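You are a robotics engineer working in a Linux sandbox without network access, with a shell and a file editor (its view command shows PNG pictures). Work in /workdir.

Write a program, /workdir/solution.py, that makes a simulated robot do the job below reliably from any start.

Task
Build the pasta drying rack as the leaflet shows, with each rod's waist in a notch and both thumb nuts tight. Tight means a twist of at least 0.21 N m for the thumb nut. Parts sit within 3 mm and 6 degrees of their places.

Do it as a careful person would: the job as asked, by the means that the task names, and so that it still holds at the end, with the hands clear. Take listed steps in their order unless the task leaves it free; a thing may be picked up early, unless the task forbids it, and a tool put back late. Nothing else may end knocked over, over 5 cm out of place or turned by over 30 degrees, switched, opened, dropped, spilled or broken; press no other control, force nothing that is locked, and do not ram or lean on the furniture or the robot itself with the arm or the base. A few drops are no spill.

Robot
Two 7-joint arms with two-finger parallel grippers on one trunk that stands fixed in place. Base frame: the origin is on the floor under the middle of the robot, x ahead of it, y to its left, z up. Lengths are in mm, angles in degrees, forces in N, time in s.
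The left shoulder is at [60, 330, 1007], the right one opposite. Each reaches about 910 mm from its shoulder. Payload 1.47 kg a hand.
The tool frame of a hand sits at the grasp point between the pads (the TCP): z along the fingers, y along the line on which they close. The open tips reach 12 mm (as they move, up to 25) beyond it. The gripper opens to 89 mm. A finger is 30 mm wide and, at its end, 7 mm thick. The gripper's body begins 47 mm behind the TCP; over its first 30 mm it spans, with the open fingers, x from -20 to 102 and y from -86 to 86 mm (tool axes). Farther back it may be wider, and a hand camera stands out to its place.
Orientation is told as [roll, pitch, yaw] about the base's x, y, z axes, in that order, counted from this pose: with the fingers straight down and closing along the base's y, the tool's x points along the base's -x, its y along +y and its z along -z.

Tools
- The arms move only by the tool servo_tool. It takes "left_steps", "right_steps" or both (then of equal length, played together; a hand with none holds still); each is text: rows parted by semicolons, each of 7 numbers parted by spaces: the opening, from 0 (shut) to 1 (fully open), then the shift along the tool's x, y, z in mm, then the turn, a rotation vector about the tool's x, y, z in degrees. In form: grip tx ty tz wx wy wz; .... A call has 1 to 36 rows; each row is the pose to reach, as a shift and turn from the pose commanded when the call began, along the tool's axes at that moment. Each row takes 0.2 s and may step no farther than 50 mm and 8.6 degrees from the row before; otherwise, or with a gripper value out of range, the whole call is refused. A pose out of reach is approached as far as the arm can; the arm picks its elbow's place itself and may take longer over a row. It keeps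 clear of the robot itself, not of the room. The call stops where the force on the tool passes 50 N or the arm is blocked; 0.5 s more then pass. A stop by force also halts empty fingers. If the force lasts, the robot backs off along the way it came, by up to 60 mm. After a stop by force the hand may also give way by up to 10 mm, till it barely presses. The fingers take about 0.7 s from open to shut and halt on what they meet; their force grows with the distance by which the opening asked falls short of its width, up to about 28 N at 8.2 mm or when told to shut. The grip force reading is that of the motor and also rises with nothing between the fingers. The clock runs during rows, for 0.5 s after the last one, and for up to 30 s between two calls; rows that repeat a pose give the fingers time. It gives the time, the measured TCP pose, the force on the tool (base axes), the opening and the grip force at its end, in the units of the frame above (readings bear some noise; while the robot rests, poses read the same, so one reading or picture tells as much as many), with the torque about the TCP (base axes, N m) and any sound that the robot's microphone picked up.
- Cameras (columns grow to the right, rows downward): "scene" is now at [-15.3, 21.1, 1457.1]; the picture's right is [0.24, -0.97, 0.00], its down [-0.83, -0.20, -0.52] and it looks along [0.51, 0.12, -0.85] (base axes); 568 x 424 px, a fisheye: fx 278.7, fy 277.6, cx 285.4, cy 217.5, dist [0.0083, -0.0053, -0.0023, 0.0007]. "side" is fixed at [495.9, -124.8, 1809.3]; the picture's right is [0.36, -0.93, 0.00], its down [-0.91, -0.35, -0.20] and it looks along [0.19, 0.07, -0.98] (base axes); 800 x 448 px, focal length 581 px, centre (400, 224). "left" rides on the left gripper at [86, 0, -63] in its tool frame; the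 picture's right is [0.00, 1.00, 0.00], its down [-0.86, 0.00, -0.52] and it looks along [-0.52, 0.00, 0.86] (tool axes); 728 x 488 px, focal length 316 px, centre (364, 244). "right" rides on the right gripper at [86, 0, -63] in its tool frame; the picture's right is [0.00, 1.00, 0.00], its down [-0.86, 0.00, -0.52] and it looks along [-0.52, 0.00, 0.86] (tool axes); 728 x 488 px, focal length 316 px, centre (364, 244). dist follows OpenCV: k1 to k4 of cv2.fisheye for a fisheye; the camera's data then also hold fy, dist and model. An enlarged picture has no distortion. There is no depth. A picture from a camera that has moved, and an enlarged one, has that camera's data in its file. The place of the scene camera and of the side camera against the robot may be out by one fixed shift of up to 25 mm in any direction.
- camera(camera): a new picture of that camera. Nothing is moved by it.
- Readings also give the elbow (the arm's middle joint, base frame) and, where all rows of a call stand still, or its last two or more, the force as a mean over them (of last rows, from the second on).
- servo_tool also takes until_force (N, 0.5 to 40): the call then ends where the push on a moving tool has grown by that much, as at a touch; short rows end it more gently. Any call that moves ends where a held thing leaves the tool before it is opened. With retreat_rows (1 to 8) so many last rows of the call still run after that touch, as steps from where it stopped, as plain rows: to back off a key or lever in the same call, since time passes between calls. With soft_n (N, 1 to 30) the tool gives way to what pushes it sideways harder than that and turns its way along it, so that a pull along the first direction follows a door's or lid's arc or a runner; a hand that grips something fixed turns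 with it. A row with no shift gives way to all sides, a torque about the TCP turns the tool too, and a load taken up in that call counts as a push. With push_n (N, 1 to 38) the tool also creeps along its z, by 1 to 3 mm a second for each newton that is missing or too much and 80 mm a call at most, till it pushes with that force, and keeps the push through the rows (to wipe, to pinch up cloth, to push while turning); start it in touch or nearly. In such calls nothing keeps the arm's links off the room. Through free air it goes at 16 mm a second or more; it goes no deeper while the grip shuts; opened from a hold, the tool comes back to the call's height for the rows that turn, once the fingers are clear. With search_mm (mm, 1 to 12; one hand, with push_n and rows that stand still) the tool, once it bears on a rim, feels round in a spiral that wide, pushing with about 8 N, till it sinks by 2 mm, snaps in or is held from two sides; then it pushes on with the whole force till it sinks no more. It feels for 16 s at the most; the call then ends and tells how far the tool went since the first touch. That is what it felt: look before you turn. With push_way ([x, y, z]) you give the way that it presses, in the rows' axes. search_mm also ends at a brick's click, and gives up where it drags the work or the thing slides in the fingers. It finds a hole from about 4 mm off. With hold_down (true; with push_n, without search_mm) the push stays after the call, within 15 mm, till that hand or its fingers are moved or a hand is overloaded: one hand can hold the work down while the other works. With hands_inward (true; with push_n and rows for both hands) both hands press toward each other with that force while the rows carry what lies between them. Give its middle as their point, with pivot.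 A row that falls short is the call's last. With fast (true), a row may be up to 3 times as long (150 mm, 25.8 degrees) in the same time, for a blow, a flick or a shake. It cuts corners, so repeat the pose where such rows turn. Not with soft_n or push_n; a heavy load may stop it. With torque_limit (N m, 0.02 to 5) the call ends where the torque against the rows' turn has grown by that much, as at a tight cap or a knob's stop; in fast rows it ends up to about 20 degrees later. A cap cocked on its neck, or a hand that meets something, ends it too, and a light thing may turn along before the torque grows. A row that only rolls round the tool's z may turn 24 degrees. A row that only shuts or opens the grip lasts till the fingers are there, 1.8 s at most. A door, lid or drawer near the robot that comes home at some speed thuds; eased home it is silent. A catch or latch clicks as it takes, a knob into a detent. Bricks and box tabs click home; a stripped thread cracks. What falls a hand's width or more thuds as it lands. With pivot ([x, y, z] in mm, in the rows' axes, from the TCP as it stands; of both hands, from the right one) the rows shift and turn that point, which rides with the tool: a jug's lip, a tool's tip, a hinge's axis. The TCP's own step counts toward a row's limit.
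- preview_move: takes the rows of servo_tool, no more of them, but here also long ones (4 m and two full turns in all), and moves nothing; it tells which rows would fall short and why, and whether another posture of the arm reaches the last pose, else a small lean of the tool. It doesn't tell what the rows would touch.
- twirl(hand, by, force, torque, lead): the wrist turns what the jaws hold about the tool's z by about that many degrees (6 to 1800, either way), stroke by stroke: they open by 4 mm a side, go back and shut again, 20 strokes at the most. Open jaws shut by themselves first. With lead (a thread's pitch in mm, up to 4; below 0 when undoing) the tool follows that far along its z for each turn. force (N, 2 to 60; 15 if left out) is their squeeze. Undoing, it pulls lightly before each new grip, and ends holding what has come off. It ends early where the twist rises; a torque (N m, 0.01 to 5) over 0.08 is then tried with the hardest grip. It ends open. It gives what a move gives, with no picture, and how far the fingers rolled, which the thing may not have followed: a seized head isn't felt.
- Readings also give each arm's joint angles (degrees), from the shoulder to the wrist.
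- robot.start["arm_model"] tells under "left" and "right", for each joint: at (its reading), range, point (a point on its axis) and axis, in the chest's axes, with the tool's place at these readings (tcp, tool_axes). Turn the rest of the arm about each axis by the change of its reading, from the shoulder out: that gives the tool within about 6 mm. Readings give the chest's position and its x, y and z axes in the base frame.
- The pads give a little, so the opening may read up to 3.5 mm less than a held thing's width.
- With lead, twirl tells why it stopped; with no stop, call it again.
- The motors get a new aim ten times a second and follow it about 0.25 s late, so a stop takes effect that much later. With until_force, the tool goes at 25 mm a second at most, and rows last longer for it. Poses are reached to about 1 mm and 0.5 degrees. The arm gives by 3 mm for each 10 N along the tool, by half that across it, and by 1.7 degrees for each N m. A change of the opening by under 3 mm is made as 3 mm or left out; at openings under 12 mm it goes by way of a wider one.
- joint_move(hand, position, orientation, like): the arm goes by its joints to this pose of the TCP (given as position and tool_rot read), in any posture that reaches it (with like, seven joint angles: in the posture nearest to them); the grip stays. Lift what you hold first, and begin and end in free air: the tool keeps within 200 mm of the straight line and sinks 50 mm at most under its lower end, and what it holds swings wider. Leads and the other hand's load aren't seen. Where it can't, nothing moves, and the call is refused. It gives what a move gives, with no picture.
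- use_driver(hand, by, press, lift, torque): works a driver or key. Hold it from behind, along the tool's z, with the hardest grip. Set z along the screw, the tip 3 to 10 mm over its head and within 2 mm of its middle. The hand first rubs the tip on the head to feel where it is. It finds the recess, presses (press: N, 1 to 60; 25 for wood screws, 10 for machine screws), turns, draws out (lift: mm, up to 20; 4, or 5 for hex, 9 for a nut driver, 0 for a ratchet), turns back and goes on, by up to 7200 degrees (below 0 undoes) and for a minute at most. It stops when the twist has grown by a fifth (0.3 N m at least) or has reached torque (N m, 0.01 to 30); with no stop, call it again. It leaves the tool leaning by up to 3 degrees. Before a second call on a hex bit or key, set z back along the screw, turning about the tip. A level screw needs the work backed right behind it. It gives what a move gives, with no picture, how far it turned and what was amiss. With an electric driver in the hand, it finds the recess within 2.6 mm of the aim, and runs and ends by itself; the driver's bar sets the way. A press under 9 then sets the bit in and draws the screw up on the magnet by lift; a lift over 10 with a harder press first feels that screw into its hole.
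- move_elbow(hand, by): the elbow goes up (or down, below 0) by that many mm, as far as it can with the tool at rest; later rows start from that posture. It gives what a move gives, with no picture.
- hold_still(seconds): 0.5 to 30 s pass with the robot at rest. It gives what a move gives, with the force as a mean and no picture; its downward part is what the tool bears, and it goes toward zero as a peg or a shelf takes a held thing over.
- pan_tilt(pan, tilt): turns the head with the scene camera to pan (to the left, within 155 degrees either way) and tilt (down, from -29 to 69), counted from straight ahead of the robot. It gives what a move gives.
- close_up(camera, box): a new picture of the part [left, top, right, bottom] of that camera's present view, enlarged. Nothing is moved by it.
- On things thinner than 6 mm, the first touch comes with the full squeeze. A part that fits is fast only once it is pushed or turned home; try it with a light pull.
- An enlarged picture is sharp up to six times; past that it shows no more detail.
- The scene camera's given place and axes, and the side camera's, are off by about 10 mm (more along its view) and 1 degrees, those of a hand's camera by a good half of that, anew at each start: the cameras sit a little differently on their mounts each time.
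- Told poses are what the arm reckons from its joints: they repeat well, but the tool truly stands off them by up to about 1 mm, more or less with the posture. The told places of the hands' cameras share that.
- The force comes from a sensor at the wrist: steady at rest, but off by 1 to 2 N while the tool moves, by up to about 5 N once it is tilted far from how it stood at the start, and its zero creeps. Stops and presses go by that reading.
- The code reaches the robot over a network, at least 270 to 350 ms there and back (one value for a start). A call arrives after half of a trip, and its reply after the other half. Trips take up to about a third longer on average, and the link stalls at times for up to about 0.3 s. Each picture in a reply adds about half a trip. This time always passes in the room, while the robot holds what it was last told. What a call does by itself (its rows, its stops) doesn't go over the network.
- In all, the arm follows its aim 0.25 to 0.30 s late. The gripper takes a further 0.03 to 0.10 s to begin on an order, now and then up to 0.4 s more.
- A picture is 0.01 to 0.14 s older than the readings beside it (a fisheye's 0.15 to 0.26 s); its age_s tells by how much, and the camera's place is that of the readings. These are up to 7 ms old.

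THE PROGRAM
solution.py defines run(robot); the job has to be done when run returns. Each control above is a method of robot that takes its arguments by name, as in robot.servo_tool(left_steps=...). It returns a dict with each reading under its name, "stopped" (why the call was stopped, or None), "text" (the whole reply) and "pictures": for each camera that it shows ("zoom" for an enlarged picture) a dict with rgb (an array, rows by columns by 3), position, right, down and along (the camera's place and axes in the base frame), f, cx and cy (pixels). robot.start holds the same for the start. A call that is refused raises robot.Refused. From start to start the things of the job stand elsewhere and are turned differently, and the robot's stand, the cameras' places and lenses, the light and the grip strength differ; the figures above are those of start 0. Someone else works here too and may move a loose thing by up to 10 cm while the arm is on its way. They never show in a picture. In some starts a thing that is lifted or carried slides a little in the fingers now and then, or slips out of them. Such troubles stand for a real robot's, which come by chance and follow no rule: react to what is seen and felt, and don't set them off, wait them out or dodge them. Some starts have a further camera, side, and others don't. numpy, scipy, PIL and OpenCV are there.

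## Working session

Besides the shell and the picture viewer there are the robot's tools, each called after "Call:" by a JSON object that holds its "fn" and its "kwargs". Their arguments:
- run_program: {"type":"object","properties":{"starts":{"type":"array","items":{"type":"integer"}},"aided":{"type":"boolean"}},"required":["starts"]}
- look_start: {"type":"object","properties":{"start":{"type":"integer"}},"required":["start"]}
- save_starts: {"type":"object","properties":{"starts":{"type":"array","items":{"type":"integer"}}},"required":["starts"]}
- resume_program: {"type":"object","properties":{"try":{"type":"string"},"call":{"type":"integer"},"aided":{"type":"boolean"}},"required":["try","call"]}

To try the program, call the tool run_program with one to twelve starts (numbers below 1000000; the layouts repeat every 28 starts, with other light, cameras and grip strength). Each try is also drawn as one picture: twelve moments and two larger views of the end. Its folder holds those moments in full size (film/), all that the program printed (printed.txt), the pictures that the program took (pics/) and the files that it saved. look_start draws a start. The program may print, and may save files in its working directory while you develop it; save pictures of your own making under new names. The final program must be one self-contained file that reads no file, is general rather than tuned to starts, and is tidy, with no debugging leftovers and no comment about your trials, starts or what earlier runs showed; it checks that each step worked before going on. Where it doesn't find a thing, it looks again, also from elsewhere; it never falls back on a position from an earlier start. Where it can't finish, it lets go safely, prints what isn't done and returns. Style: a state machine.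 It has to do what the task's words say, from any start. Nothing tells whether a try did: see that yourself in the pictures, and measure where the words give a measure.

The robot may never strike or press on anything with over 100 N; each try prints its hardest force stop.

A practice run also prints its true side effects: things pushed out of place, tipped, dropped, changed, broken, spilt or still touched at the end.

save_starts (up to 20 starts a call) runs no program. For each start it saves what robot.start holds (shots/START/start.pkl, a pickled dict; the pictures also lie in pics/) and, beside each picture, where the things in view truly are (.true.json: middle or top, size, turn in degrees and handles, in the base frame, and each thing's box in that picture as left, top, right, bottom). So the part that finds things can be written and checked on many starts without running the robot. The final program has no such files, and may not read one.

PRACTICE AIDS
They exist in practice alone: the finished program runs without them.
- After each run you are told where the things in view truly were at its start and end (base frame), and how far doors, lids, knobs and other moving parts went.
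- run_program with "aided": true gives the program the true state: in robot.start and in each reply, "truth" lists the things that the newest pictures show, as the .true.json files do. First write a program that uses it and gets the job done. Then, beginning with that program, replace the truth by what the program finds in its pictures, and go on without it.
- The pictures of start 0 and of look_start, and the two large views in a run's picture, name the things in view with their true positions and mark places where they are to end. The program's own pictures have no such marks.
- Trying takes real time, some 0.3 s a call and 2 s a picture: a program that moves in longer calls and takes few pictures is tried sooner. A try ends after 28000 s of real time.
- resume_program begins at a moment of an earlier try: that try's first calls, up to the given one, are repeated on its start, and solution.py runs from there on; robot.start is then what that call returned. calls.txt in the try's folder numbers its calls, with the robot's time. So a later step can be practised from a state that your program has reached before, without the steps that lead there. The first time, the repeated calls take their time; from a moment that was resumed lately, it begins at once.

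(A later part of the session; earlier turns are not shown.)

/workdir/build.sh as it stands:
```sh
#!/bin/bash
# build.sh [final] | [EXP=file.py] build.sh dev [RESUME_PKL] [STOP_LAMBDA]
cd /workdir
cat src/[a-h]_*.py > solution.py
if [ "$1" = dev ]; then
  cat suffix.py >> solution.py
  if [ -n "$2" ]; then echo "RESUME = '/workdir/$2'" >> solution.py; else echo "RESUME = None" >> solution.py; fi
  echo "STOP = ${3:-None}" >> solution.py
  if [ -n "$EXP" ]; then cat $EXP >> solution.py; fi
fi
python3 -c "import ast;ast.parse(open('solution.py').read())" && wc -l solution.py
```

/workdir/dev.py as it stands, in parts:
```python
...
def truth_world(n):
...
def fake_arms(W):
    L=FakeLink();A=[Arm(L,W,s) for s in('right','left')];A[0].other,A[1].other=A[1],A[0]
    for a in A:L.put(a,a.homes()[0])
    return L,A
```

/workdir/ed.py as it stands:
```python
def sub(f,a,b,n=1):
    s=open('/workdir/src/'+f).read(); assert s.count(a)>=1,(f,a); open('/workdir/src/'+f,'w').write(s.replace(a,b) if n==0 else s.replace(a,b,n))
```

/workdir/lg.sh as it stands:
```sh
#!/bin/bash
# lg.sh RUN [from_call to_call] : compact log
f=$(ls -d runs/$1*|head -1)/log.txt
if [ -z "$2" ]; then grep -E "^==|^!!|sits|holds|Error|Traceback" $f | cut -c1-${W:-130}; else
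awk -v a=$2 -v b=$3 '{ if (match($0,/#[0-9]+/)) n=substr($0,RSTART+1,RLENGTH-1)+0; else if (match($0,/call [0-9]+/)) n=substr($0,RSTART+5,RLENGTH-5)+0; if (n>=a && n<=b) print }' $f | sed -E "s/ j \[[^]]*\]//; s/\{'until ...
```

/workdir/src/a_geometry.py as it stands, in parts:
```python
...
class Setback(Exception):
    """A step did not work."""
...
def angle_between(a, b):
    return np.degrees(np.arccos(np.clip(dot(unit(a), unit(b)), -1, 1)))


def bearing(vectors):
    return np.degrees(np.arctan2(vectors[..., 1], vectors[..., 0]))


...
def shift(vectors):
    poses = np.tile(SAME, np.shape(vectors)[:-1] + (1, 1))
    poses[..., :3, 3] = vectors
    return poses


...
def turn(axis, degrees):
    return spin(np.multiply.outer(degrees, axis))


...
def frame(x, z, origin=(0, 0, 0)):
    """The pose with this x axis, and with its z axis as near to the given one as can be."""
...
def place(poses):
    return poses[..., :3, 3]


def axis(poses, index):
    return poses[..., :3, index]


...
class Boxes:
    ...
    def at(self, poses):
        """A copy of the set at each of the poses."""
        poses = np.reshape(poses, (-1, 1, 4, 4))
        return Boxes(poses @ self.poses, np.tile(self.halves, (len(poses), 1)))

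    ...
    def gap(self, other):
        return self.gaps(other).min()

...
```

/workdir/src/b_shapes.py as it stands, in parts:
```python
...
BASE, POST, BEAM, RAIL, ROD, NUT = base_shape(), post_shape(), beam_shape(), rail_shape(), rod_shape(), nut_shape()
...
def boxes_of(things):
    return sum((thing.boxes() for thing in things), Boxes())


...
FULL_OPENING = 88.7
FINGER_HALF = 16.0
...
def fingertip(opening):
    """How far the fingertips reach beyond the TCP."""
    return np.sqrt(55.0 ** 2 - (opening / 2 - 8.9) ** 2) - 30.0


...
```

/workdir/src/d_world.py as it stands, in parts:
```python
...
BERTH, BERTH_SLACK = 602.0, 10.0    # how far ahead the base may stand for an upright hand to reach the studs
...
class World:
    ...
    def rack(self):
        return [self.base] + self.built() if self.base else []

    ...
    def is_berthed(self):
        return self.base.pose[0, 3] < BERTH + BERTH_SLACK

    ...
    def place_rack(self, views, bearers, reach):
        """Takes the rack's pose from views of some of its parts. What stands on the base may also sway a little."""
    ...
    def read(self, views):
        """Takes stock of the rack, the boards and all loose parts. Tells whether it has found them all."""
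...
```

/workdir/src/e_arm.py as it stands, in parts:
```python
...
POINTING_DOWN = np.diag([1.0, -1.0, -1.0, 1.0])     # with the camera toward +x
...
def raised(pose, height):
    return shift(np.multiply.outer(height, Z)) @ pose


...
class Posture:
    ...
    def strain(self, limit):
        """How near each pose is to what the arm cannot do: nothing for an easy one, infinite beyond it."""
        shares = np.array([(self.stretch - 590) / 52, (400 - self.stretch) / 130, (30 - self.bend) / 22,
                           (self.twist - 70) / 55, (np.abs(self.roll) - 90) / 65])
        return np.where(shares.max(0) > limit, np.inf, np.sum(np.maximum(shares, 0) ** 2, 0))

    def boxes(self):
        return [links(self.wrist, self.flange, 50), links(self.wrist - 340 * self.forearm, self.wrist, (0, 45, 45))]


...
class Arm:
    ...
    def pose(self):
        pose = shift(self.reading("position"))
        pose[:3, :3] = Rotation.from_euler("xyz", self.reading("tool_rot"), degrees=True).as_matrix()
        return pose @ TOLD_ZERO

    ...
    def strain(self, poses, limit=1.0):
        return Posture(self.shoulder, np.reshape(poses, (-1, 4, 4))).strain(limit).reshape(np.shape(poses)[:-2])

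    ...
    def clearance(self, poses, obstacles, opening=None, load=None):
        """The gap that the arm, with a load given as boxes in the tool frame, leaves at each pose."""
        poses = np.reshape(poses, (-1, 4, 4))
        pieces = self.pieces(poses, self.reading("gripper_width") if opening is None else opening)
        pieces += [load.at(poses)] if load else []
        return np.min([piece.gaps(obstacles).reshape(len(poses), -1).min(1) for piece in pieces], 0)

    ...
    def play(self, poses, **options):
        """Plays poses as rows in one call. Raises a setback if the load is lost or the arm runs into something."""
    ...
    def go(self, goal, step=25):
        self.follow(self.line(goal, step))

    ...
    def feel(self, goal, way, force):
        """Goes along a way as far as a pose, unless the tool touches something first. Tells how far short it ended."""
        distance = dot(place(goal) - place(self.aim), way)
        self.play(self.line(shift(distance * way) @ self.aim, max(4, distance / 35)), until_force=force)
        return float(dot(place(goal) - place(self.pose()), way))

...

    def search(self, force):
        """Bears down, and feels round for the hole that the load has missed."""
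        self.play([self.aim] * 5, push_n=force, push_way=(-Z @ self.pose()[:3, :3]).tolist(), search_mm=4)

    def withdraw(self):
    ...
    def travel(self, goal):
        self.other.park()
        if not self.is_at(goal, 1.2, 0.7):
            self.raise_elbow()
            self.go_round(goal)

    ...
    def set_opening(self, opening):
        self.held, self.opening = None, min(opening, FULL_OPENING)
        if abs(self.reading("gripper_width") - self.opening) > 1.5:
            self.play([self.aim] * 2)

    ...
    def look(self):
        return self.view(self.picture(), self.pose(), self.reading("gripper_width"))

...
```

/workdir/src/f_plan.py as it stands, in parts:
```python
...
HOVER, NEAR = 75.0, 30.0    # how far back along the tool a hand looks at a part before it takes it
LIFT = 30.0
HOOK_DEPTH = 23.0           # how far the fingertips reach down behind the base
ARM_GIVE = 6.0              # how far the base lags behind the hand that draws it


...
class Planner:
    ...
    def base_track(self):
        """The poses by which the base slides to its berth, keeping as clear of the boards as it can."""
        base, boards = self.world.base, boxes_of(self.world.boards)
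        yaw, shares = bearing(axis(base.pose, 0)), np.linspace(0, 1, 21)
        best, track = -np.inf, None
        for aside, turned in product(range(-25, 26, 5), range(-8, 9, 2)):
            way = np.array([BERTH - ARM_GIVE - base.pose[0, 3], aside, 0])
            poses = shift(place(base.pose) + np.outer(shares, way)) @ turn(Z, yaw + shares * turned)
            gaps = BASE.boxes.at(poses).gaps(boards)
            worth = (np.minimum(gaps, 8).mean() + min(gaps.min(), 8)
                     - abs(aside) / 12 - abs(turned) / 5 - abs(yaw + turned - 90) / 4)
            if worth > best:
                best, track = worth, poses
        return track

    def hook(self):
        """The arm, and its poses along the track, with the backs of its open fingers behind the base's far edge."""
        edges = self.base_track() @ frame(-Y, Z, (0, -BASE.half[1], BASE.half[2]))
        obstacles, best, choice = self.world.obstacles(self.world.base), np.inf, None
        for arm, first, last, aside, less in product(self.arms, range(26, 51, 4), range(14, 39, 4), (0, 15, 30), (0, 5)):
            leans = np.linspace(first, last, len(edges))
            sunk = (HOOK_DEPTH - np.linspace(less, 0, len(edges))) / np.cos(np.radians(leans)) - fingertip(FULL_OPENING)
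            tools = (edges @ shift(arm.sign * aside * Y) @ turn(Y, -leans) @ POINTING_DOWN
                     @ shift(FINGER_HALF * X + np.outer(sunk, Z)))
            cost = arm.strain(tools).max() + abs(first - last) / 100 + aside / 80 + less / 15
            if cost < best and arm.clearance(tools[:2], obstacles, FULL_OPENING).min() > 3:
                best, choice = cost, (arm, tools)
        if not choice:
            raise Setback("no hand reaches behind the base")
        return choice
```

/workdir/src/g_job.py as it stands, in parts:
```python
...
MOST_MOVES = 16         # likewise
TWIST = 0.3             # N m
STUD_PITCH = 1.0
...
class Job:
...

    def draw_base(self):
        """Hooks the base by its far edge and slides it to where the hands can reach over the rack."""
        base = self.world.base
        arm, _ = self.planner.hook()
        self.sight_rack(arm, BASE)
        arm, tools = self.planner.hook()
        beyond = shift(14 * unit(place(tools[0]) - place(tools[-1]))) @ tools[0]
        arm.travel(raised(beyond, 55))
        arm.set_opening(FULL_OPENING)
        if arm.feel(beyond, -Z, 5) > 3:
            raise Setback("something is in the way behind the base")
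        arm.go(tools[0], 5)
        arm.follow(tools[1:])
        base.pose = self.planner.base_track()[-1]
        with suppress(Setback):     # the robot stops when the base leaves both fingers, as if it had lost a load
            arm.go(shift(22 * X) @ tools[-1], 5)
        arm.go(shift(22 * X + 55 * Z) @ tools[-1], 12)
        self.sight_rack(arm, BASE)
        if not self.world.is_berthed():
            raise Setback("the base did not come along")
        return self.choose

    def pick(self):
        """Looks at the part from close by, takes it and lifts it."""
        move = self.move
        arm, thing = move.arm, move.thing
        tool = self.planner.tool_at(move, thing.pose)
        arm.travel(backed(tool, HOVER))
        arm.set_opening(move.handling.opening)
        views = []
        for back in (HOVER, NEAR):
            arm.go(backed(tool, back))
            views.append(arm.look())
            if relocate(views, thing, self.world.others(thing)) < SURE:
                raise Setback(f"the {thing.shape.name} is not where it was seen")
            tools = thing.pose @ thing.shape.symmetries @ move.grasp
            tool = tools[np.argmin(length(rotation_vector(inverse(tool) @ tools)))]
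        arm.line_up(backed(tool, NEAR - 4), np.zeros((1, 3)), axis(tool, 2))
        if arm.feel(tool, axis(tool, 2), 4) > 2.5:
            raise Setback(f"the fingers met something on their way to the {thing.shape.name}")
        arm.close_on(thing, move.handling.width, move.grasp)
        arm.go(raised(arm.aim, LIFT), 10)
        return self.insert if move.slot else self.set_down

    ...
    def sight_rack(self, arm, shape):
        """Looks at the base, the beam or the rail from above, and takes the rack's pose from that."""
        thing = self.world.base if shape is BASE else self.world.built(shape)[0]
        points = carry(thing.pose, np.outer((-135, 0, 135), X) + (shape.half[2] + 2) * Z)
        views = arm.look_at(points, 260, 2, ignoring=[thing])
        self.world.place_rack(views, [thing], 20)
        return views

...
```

```bash
cd /workdir && python3 - <<'EOF'
from ed import sub
s=open('src/f_plan.py').read()
a=s.index('    def hook(self):')
s=s[:a]+'''    def drag(self):
        """The arm, and its poses along the track, with its open fingertips on the front part of the base's top."""
        spots = self.base_track() @ frame(-Y, Z, (0, BASE.half[1] - 28, BASE.half[2]))
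        obstacles, best, choice = self.world.obstacles(self.world.base), np.inf, None
        for arm, lean, aside in product(self.arms, range(10, 46, 5), (0, 20, 40)):
            tools = (spots @ shift(arm.sign * aside * Y) @ turn(Y, -lean) @ POINTING_DOWN
                     @ shift(FINGER_HALF * X - fingertip(FULL_OPENING) * Z))
            cost = arm.strain(np.r_[tools, raised(tools[:1], HOVER)]).max() + lean / 60 + aside / 80
            if cost < best and arm.clearance(tools[::4], obstacles, FULL_OPENING).min() > 3:
                best, choice = cost, (arm, tools)
        if not choice:
            raise Setback("no hand reaches the base")
        return choice
'''
open('src/f_plan.py','w').write(s)
sub('f_plan.py','''HOOK_DEPTH = 23.0           # how far the fingertips reach down behind the base
ARM_GIVE = 6.0              # how far the base lags behind the hand that draws it
''','''ARM_GIVE = 4.0              # how far the base lags behind the hand that draws it
''')
s=open('src/g_job.py').read()
a=s.index('    def draw_base(self):');b=s.index('    def pick(self):')
s=s[:a]+'''    def draw_base(self):
        """Presses on the base and slides it to where the hands can reach over the rack."""
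        world = self.world
        arm, tools = self.planner.drag()
        arm.travel(raised(tools[0], HOVER))
        arm.set_opening(FULL_OPENING)
        world.place_rack([arm.look()], [world.base], 8)
        if abs(arm.feel(raised(tools[0], -6), -Z, 4) - 6) > 4:
            raise Setback("the fingers did not come down on the base")
        arm.press(tools[1:], DRAG_FORCE)
        world.base.pose = self.planner.base_track()[-1]
        arm.go(raised(arm.pose(), 40), 12)
        self.sight_rack(arm, BASE)
        if not world.is_berthed():
            raise Setback("the base did not come along")
        return self.choose

'''+s[b:]
open('src/g_job.py','w').write(s)
sub('g_job.py','''TWIST = 0.3 ''','''DRAG_FORCE = 25.0       # N
TWIST = 0.3 ''')
sub('e_arm.py','''    def search(self, force):
        """Bears down, and feels round for the hole that the load has missed."""
        self.play([self.aim] * 5, push_n=force, push_way=(-Z @ self.pose()[:3, :3]).tolist(), search_mm=4)
''','''    def press(self, poses, force, **options):
        """Bears down with a force, and keeps that up along some poses."""
        poses = [self.aim] * 5 + list(poses)
        self.play(poses, push_n=force, push_way=(-Z @ self.aim[:3, :3]).tolist(), **options)

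    def search(self, force):
        """Feels round for the hole that the load has missed."""
        self.press([], force, search_mm=4)
''')
EOF
cat > t25.py <<'EOF'
import warnings;warnings.simplefilter('ignore')
from dev import *
for n in (0,2,8,9,16,24,27):
  for dx,dy in ((0,0),(80,0),(70,60),(70,-60)):
    W=truth_world(n);L,A=fake_arms(W);P=Planner(W,A);W.base.pose=shift((dx,dy,0))@W.base.pose
    tr=P.base_track()
    try: a,tools=P.drag();h='%s strain %s lean %s'%(a.side,a.strain(tools[[0,-1]]).round(2),angle_between(axis(tools[0],2),-Z).round())
    except Setback: h='NONE'
    print('%d base %s %.0f -> %s %.0f gap %.0f %s'%(n,place(W.base.pose)[:2],bearing(axis(W.base.pose,0)),place(tr[-1])[:2].round(),bearing(axis(tr[-1],0)),BASE.boxes.at(tr).gap(boxes_of(W.boards)),h))
EOF
python3 t25.py; ls runs/019_start19/s0*.pkl; grep "^==" runs/019_start19/log.txt | head -12
```

```text
0 base [762. -49.] 89 -> [598. -49.] 89 gap 19 right strain [0.   0.06] lean 15.0
0 base [842. -49.] 89 -> [598. -49.] 89 gap 19 right strain [0.25 0.42] lean 30.0
0 base [832.  11.] 89 -> [598. -14.] 91 gap -13 left strain [0.17 0.2 ] lean 35.0
0 base [ 832. -109.] 89 -> [598. -84.] 89 gap -16 right strain [0.27 0.35] lean 20.0
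2 base [ 733. -201.] 89 -> [ 598. -201.] 89 gap 22 right strain [0.  0.1] lean 10.0
2 base [ 813. -201.] 89 -> [ 598. -201.] 89 gap 20 right strain [0.22 0.1 ] lean 10.0
2 base [ 803. -141.] 89 -> [ 598. -141.] 89 gap -16 right strain [0.03 0.27] lean 15.0
2 base [ 803. -261.] 89 -> [ 598. -236.] 89 gap -5 right strain [0.01 0.13] lean 10.0
8 base [ 734. -250.] 94 -> [ 598. -250.] 90 gap 30 right strain [0.   0.15] lean 10.0
8 base [ 814. -250.] 94 -> [ 598. -250.] 90 gap 30 right strain [0.11 0.15] lean 10.0
8 base [ 804. -190.] 94 -> [ 598. -205.] 92 gap 10 right strain [0.1  0.11] lean 10.0
8 base [ 804. -310.] 94 -> [ 598. -285.] 90 gap -16 right strain [0.   0.17] lean 10.0
9 base [746. -55.] 86 -> [598. -55.] 90 gap 20 right strain [0.02 0.  ] lean 10.0
9 base [826. -55.] 86 -> [598. -55.] 90 gap 21 right strain [0.27 0.44] lean 25.0
9 base [816.   5.] 86 -> [598. -20.] 86 gap -16 right strain [0.14 0.23] lean 35.0
9 base [ 816. -115.] 86 -> [ 598. -115.] 90 gap -16 right strain [0.34 0.21] lean 15.0
16 base [ 731. -156.] 77 -> [ 598. -156.] 85 gap 40 right strain [0.   0.04] lean 10.0
16 base [ 811. -156.] 77 -> [ 598. -156.] 85 gap 40 right strain [0.15 0.25] lean 15.0
16 base [801. -96.] 77 -> [ 598. -121.] 85 gap -12 right strain [0.33 0.16] lean 15.0
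16 base [ 801. -216.] 77 -> [ 598. -191.] 85 gap -12 right strain [0.08 0.07] lean 10.0
24 base [778. -52.] 86 -> [598. -52.] 90 gap 23 right strain [0.12 0.08] lean 15.0
24 base [858. -52.] 86 -> [598. -52.] 90 gap 24 right strain [0.34 0.54] lean 35.0
24 base [848.   8.] 86 -> [598. -17.] 88 gap -12 left strain [0.37 0.29] lean 35.0
24 base [ 848. -112.] 86 -> [598. -87.] 90 gap -16 right strain [0.26 0.61] lean 25.0
27 base [774. -60.] 91 -> [598. -60.] 91 gap 19 right strain [0.02 0.1 ] lean 15.0
27 base [854. -60.] 91 -> [598. -60.] 91 gap 18 right strain [0.35 0.57] lean 30.0
27 base [844.   0.] 91 -> [598. -25.] 93 gap -11 left strain [0.31 0.22] lean 40.0
27 base [ 844. -120.] 91 -> [ 598. -120.] 91 gap -16 right strain [0.42 0.57] lean 20.0
runs/019_start19/s0002.pkl
runs/019_start19/s0024.pkl
runs/019_start19/s0056.pkl
runs/019_start19/s0068.pkl
runs/019_start19/s0069.pkl
runs/019_start19/s0091.pkl
runs/019_start19/s0113.pkl
runs/019_start19/s0135.pkl
== start call 0 real 0 
== survey call 2 real 8 
== choose call 24 real 89 
== pick call 24 real 92 right nut -> [ 580. -460.  762.] x[1. 0. 0.] z[0. 0. 1.] g0
== set_down call 40 real 139 
== choose call 56 real 176 
== draw_base call 56 real 176 
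== recover call 68 real 199 
== survey call 69 real 202 
== choose call 91 real 254 
== draw_base call 91 real 254 
== recover call 91 real 255 
```

```bash
cd /workdir && python3 - <<'EOF'
from ed import sub
sub('f_plan.py','''        for aside, turned in product(range(-25, 26, 5), range(-8, 9, 2)):
            way = np.array([BERTH - ARM_GIVE - base.pose[0, 3], aside, 0])
            poses = shift(place(base.pose) + np.outer(shares, way)) @ turn(Z, yaw + shares * turned)
''','''        for aside, turned, early in product(range(-50, 51, 5), range(-12, 13, 3), (shares, np.sqrt(shares))):
            way = np.outer(shares, (BERTH - ARM_GIVE - base.pose[0, 3]) * X) + np.outer(early, aside * Y)
            poses = shift(place(base.pose) + way) @ turn(Z, yaw + early * turned)
''')
EOF
./build.sh dev runs/019_start19/s0091.pkl "lambda job,name: job.setbacks>=1 or name=='pick'"
```

```text
2117 solution.py
```

Call:
{"fn": "resume_program", "kwargs": {"try": "019_start19", "call": 91, "aided": true}}

```text
start 19: the program ran to its end; ended at 217 s after 37 calls; force stops 0; side effects: none; picture: runs/020_start19/film.png
truly, at the start (base frame, mm): pasta rack base middle [734.0, -50.0, 754.0], turned -84.0 degrees; square post middle [697.0, -369.0, 771.0], turned -94.0 degrees; square post middle [693.0, -419.0, 771.0], turned -94.0 degrees; notched beam middle [701.0, -257.0, 770.0], turned -4.0 degrees; clamp rail middle [698.0, -315.0, 766.0], turned -4.0 degrees; drying rod middle [703.0, 375.0, 768.0], turned -88.0 degrees; drying rod middle [704.0, 345.0, 768.0], turned -88.0 degrees; drying rod middle [705.0, 314.0, 768.0], turned -88.0 degrees; drying rod middle [706.0, 283.0, 768.0], turned -88.0 degrees; drying rod middle [707.0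, 252.0, 768.0], turned -88.0 degrees; drying rod middle [708.0, 221.0, 768.0], turned -88.0 degrees; drying rod middle [710.0, 190.0, 768.0], turned -88.0 degrees; drying rod middle [711.0, 159.0, 768.0], turned -88.0 degrees; thumb nut middle [559.0, -162.0, 748.0], turned -18.0 degrees; thumb nut middle [751.0, -546.0, 748.0], turned -67.0 degrees; rack rod board middle [707.0, 267.0, 754.0], turned -88.0 degrees
truly, at the end (base frame, mm): pasta rack base middle [821.0, -21.0, 754.0], turned -83.0 degrees; square post middle [697.0, -369.0, 771.0], turned -94.0 degrees; square post middle [693.0, -419.0, 771.0], turned -94.0 degrees; notched beam middle [701.0, -257.0, 770.0], turned -4.0 degrees; clamp rail middle [698.0, -315.0, 766.0], turned -4.0 degrees; drying rod middle [703.0, 375.0, 768.0], turned -88.0 degrees; drying rod middle [704.0, 345.0, 768.0], turned -88.0 degrees; drying rod middle [705.0, 314.0, 768.0], turned -88.0 degrees; drying rod middle [706.0, 283.0, 768.0], turned -88.0 degrees; drying rod middle [707.0, 252.0, 768.0], turned -88.0 degrees; drying rod middle [708.0, 221.0, 768.0], turned -88.0 degrees; drying rod middle [710.0, 190.0, 768.0], turned -88.0 degrees; drying rod middle [711.0, 159.0, 768.0], turned -88.0 degrees; thumb nut middle [578.0, -460.0, 760.0], turned -23.0 degrees; thumb nut middle [751.0, -546.0, 748.0], turned -67.0 degrees; rack rod board middle [707.0, 267.0, 754.0], turned -88.0 degrees
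Setback in draw_base: the base is not where it was seen.
calls 128 real 97
```

```bash
cd /workdir && W=200 ./lg.sh 020 91 108 | grep -v -E "^ (rod|post|beam|rail|nut|frame)"; ls runs/020_start19/v0*.pkl | head -2; python3 vv.py 020 95
```

```text
== survey call 91 real 0 
 #93 servo l n8 [571.4,297.6,1004.5] [0.2,31.1,-179.9] F [-0.2,0.2,0.2] w 88.8 t155 
 #95 picture left
 #97 servo l n8 [631.7,57.3,1003.5] [0.0,31.0,-179.9] F [-0.4,0.3,-0.1] w 88.8 t159 
 #99 picture left
 #101 servo l n15 [420.5,540.3,1061.1] [0.1,14.9,-160.1] F [-0.1,0.2,-0.2] w 88.8 t165 
 #103 servo r n7 [571.0,-624.0,1002.4] [-0.3,31.0,179.9] F [-0.2,-0.2,-0.5] w 88.8 t168 
 #105 picture right
 #107 servo r n7 [631.2,-402.8,1003.1] [-0.1,31.0,-180.0] F [-0.1,0.0,-0.1] w 88.8 t172 
runs/020_start19/v0095.pkl
runs/020_start19/v0099.pkl
```

```bash
cd /workdir && ls && wc -l src/*
```

```text
ba.pkl
build.sh
dev.py
dev_core.py
ed.py
fing_lines.npy
lg.sh
mont.py
old
pics
runs
shots
solution.py
src
start0
suffix.py
t1.py
t10.py
t11.py
t12.out
t12.py
t12a.out
t12b.out
t12w.py
t13.py
t14.py
t15.py
t16.py
t17.py
t2.py
t20.py
t21.py
t22.py
t23.py
t24.py
t25.py
t26.py
t3.py
t4.py
t5.py
t6.py
t7.py
t8.py
t9.py
tab.py
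v
vv.py
x1.py
x2.py
x3.py
   180 src/a_geometry.py
   185 src/b_shapes.py
   316 src/c_vision.py
   256 src/d_world.py
   479 src/e_arm.py
   302 src/f_plan.py
   283 src/g_job.py
    97 src/old_a.py
   113 src/old_b.py
  2211 total
```

```bash
cd /workdir && cat src/g_job.py
```

```text
# ================================================================ the job

MOST_SETBACKS = 8       # in a row, with no part added between them
MOST_MOVES = 16         # likewise
DRAG_FORCE = 25.0       # N
TWIST = 0.3             # N m
STUD_PITCH = 1.0

# Where a nut feels for its stud, in the tool frame: beside it, right on it, and then round about.
NUT_TOUCHES = np.vstack([4.5 * Y, 0 * X, 1.6 * spokes(Z, 6), 3 * X, -3 * X])

# The rounds of a survey: for each arm, the spots that its camera looks down from, with the hand's heading.
SURVEY = ({"right": ((620, -620, 0), (680, -400, 0), (620, -180, 0)), "left": ((620, 300, 0), (680, 60, 0))},
          {"right": ((700, -700, -20), (560, -480, -30), (720, -290, 20), (520, -260, 40)),
           "left": ((700, 380, 20), (700, 150, -20), (520, 60, -40))})


class Job:
    """The state machine. Each state does one step, checks it, and returns the next state."""

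    def __init__(self, robot):
        link, self.world = Link(robot), World()
        self.arms = right, left = Arm(link, self.world, "right"), Arm(link, self.world, "left")
        right.other, left.other = left, right
        self.planner = Planner(self.world, self.arms)
        self.move = self.rescue = None      # the present move, and the last one made only to free a hand
        self.setbacks = self.moves = self.most_done = 0
        self.inspected = False              # whether the rack has been looked over since it was last worked on

    def run(self):
        state = self.start
        while state:
            try:
                state = state()
            except Setback as setback:
                print(f"Setback in {state.__name__}: {setback}.")
                self.setbacks += 1
                if state in (self.pick, self.insert, self.release, self.set_down):
                    self.planner.failed.append(self.move)
                state = self.recover if self.setbacks < MOST_SETBACKS else self.finish

    # ---- states

    def start(self):
        for arm in self.arms:
            arm.unwind()
        return self.survey

    def survey(self):
        """Looks the table over, and again from other spots if something is not found."""
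        views = []
        for spots in SURVEY:
            for arm in sorted(self.arms, key=Arm.is_parked):
                views += arm.scan(spots[arm.side])
            if self.world.read(views):
                break
        if not self.world.base:
            raise Setback("the base is not in view")
        return self.choose

    def choose(self):
        world, slots = self.world, self.world.open_slots()
        done = sum(slot.done() for slot in world.slots)
        if done > self.most_done:
            self.most_done, self.setbacks, self.moves, self.planner.failed = done, 0, 0, []
        if not self.inspected and (not slots or slots[0].shape is RAIL):
            return self.inspect
        if not slots or self.moves == MOST_MOVES:
            return self.finish
        self.inspected, self.moves = False, self.moves + 1
        if slots[0].thing:
            self.move = self.planner.regrip(slots[0])
            return self.regrip
        self.move = self.planner.clear(world.rack_zone())
        if not self.move and not world.is_berthed() and not world.built():
            return self.draw_base
        self.move = self.move or self.planner.fill(slots)
        if not self.move:
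            raise Setback(f"there is no part in view and in reach for the {slots[0]}")
        return self.pick

    def draw_base(self):
        """Presses on the base and slides it to where the hands can reach over the rack."""
        world = self.world
        arm, tools = self.planner.drag()
        arm.travel(raised(tools[0], HOVER))
        arm.set_opening(FULL_OPENING)
        world.place_rack([arm.look()], [world.base], 8)
        if abs(arm.feel(raised(tools[0], -6), -Z, 4) - 6) > 4:
            raise Setback("the fingers did not come down on the base")
        arm.press(tools[1:], DRAG_FORCE)
        world.base.pose = self.planner.base_track()[-1]
        arm.go(raised(arm.pose(), 40), 12)
        self.sight_rack(arm, BASE)
        if not world.is_berthed():
            raise Setback("the base did not come along")
        return self.choose

    def pick(self):
        """Looks at the part from close by, takes it and lifts it."""
        move = self.move
        arm, thing = move.arm, move.thing
        tool = self.planner.tool_at(move, thing.pose)
        arm.travel(backed(tool, HOVER))
        arm.set_opening(move.handling.opening)
        views = []
        for back in (HOVER, NEAR):
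            arm.go(backed(tool, back))
            views.append(arm.look())
            if relocate(views, thing, self.world.others(thing)) < SURE:
                raise Setback(f"the {thing.shape.name} is not where it was seen")
            tools = thing.pose @ thing.shape.symmetries @ move.grasp
            tool = tools[np.argmin(length(rotation_vector(inverse(tool) @ tools)))]
        arm.line_up(backed(tool, NEAR - 4), np.zeros((1, 3)), axis(tool, 2))
        if arm.feel(tool, axis(tool, 2), 4) > 2.5:
            raise Setback(f"the fingers met something on their way to the {thing.shape.name}")
        arm.close_on(thing, move.handling.width, move.grasp)
        arm.go(raised(arm.aim, LIFT), 10)
        return self.insert if move.slot else self.set_down

    def insert(self):
        """Brings the part over its seat, aims it by sight and lowers it in."""
        move, planner = self.move, self.planner
        arm, slot, handling = move.arm, move.slot, move.handling
        self.sight_seat(arm, slot, raised(planner.tool_at(move), handling.entry))
        for _ in range(3):
            self.hover(move, handling.entry)
            tool = planner.tool_at(move)
            arm.line_up(raised(tool, handling.entry - 4), carry(arm.hold, handling.joints), Z)
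            if slot.shape is NUT and self.start_nut(move, tool):
                return self.tighten
            if slot.shape is not NUT and self.lower_in(move, tool):
                return self.release
            arm.go(raised(arm.aim, handling.entry + 2 - arm.height_over(tool)), 8)
            self.sight_seat(arm, slot, arm.pose())
        raise Setback(f"the {slot} does not go into its seat")

    def release(self):
        """Lets go of a part in its seat, and sees that it stays there."""
        move = self.move
        self.world.put_in(move.slot, move.thing)
        move.arm.set_opening(move.handling.release)
        move.arm.withdraw()
        if not self.world.holds(move.slot, [move.arm.look()]):
            raise Setback(f"the {move.slot} is not in its seat")
        return self.choose

    def regrip(self):
        """Brings the open fingers round a nut that is on its stud but not yet tight."""
        move = self.move
        arm = move.arm
        self.sight_seat(arm, move.slot, self.planner.tool_at(move, self.world.seat(move.slot)))
        tool = self.planner.tool_at(move, raised(self.world.seat(move.slot), 2))
        arm.travel(raised(tool, NEAR))
        arm.set_opening(move.handling.opening)
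        if arm.feel(tool, -Z, 4) > 2.5:
            raise Setback(f"the fingers met something on their way to the {move.slot}")
        return self.tighten

    def tighten(self):
        """Runs the nut down its stud till the twist is reached, and sees that it has come down on the rail."""
        arm, slot = self.move.arm, self.move.slot
        seat = slot.thing.pose = self.world.seat(slot)
        centred = place(raised(seat, 2) @ self.move.grasp)
        for _ in range(6):
            reached = arm.twirl(1440, TWIST, STUD_PITCH)
            arm.go(aimed(centred, bearing(axis(arm.pose(), 0))))
            if reached:
                break
        arm.withdraw()
        slot.tight = reached and self.world.holds(slot, [arm.look()]) and slot.thing.pose[2, 3] < seat[2, 3] + 3
        if not slot.tight:
            raise Setback(f"the {slot} did not run down tight")
        return self.choose

    def set_down(self):
        """Lays the part down at the chosen pose, and sees where it has settled."""
        move = self.move
        arm, thing = move.arm, move.thing
        self.hover(move, LIFT)
        tool = self.planner.tool_at(move)
        arm.go(raised(tool, 12))
        if arm.feel(raised(tool, -4), -Z, 3) > 10:
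            raise Setback(f"something is in the way of the {thing.shape.name}")
        arm.set_opening(move.handling.opening)
        arm.withdraw()
        views = arm.look_at(carry(thing.pose, thing.shape.core), 170, 2, ignoring=[thing])
        if (locate_nut if thing.shape is NUT else locate)(views, thing, self.world.others(thing)) < SURE:
            raise Setback(f"the {thing.shape.name} is not where it was laid down")
        return self.choose

    def inspect(self):
        """Looks the top of the rack over: before the rail covers the rods, and at the end."""
        world = self.world
        views = self.sight_rack(min(self.arms, key=Arm.is_parked), RAIL if world.built(RAIL) else BEAM)
        for slot in world.slots:
            if slot.thing and slot.shape in (ROD, RAIL, NUT) and not world.holds(slot, views):
                raise Setback(f"the {slot} does not show in its seat")
        self.inspected = True
        return self.choose

    def recover(self):
        """Frees the hands, laying down what they hold, so that the table can be surveyed anew."""
        for arm in self.arms:
            arm.back_off()
            if arm.held:
                self.move = self.rescue = None if self.move is self.rescue else self.planner.lay_down(arm)
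                if self.move:
                    return self.set_down
                arm.let_go()
        return self.survey

    def finish(self):
        for arm in self.arms:
            for step in (arm.back_off, arm.let_go, arm.park):
                with suppress(Setback):
                    step()
        left = [str(slot) for slot in self.world.slots if not slot.done()]
        if left or not self.inspected:
            print(f"Not done: {', '.join(left) or 'the last check of the rack'}.")
        else:
            print("The rack is built and both thumb nuts are tight.")

    # ---- steps that several states share

    def hover(self, move, height):
        """Holds the part so high over where it is to go, allowing for any slide in the fingers."""
        arm = move.arm
        arm.travel(raised(self.planner.tool_at(move), height))
        for _ in range(3):
            arm.check_hold(arm.look())
            goal = raised(self.planner.tool_at(move), height)
            if arm.is_at(goal, 3, 1.5):
                return
            arm.travel(goal)
        raise Setback(f"the {move.thing.shape.name} keeps sliding in the fingers")

    def lower_in(self, move, tool):
        """Lowers the part till it bears, feeling for its hole if need be. Tells whether it is in its seat."""
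        arm, handling = move.arm, move.handling
        arm.feel(raised(tool, -4), -Z, handling.force)
        if move.slot.shape is not ROD and arm.height_over(tool) > handling.entry / 3:
            arm.search(2 * handling.force)
            arm.feel(raised(tool, -4), -Z, handling.force)
        arm.check_hold(arm.look())
        return self.world.sits(move.slot, arm.held.pose)

    def start_nut(self, move, tool):
        """Sets the nut on its stud. It is on once it sinks deeper than it does with the stud beside its hole."""
        arm, heights = move.arm, []
        for aside in NUT_TOUCHES:
            spot = tool @ shift(aside)
            arm.line_up(raised(spot, max(heights, default=4) + 4), carry(arm.hold, move.handling.joints), Z)
            if arm.feel(raised(spot, -5), -Z, move.handling.force) < 1:
                break
            heights.append(arm.height_over(tool))
            if heights[-1] < heights[0] - 1.2:
                self.world.put_in(move.slot, move.thing)
                return True
        return False

    def sight_rack(self, arm, shape):
        """Looks at the base, the beam or the rail from above, and takes the rack's pose from that."""
        thing = self.world.base if shape is BASE else self.world.built(shape)[0]
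        points = carry(thing.pose, np.outer((-135, 0, 135), X) + (shape.half[2] + 2) * Z)
        views = arm.look_at(points, 260, 2, ignoring=[thing])
        self.world.place_rack(views, [thing], 20)
        return views

    def sight_seat(self, arm, slot, tool):
        """Looks, with the part in hand, at what is to bear it."""
        world, views = self.world, []
        bearers = world.bearers(slot)
        for points in world.marks(slot):
            views += arm.look_at(points, 130, 1 if slot.shape in (POST, ROD) else 2, tool, bearers)
        world.place_rack(views, bearers, 6)
        return views


def run(robot):
    Job(robot).run()
```

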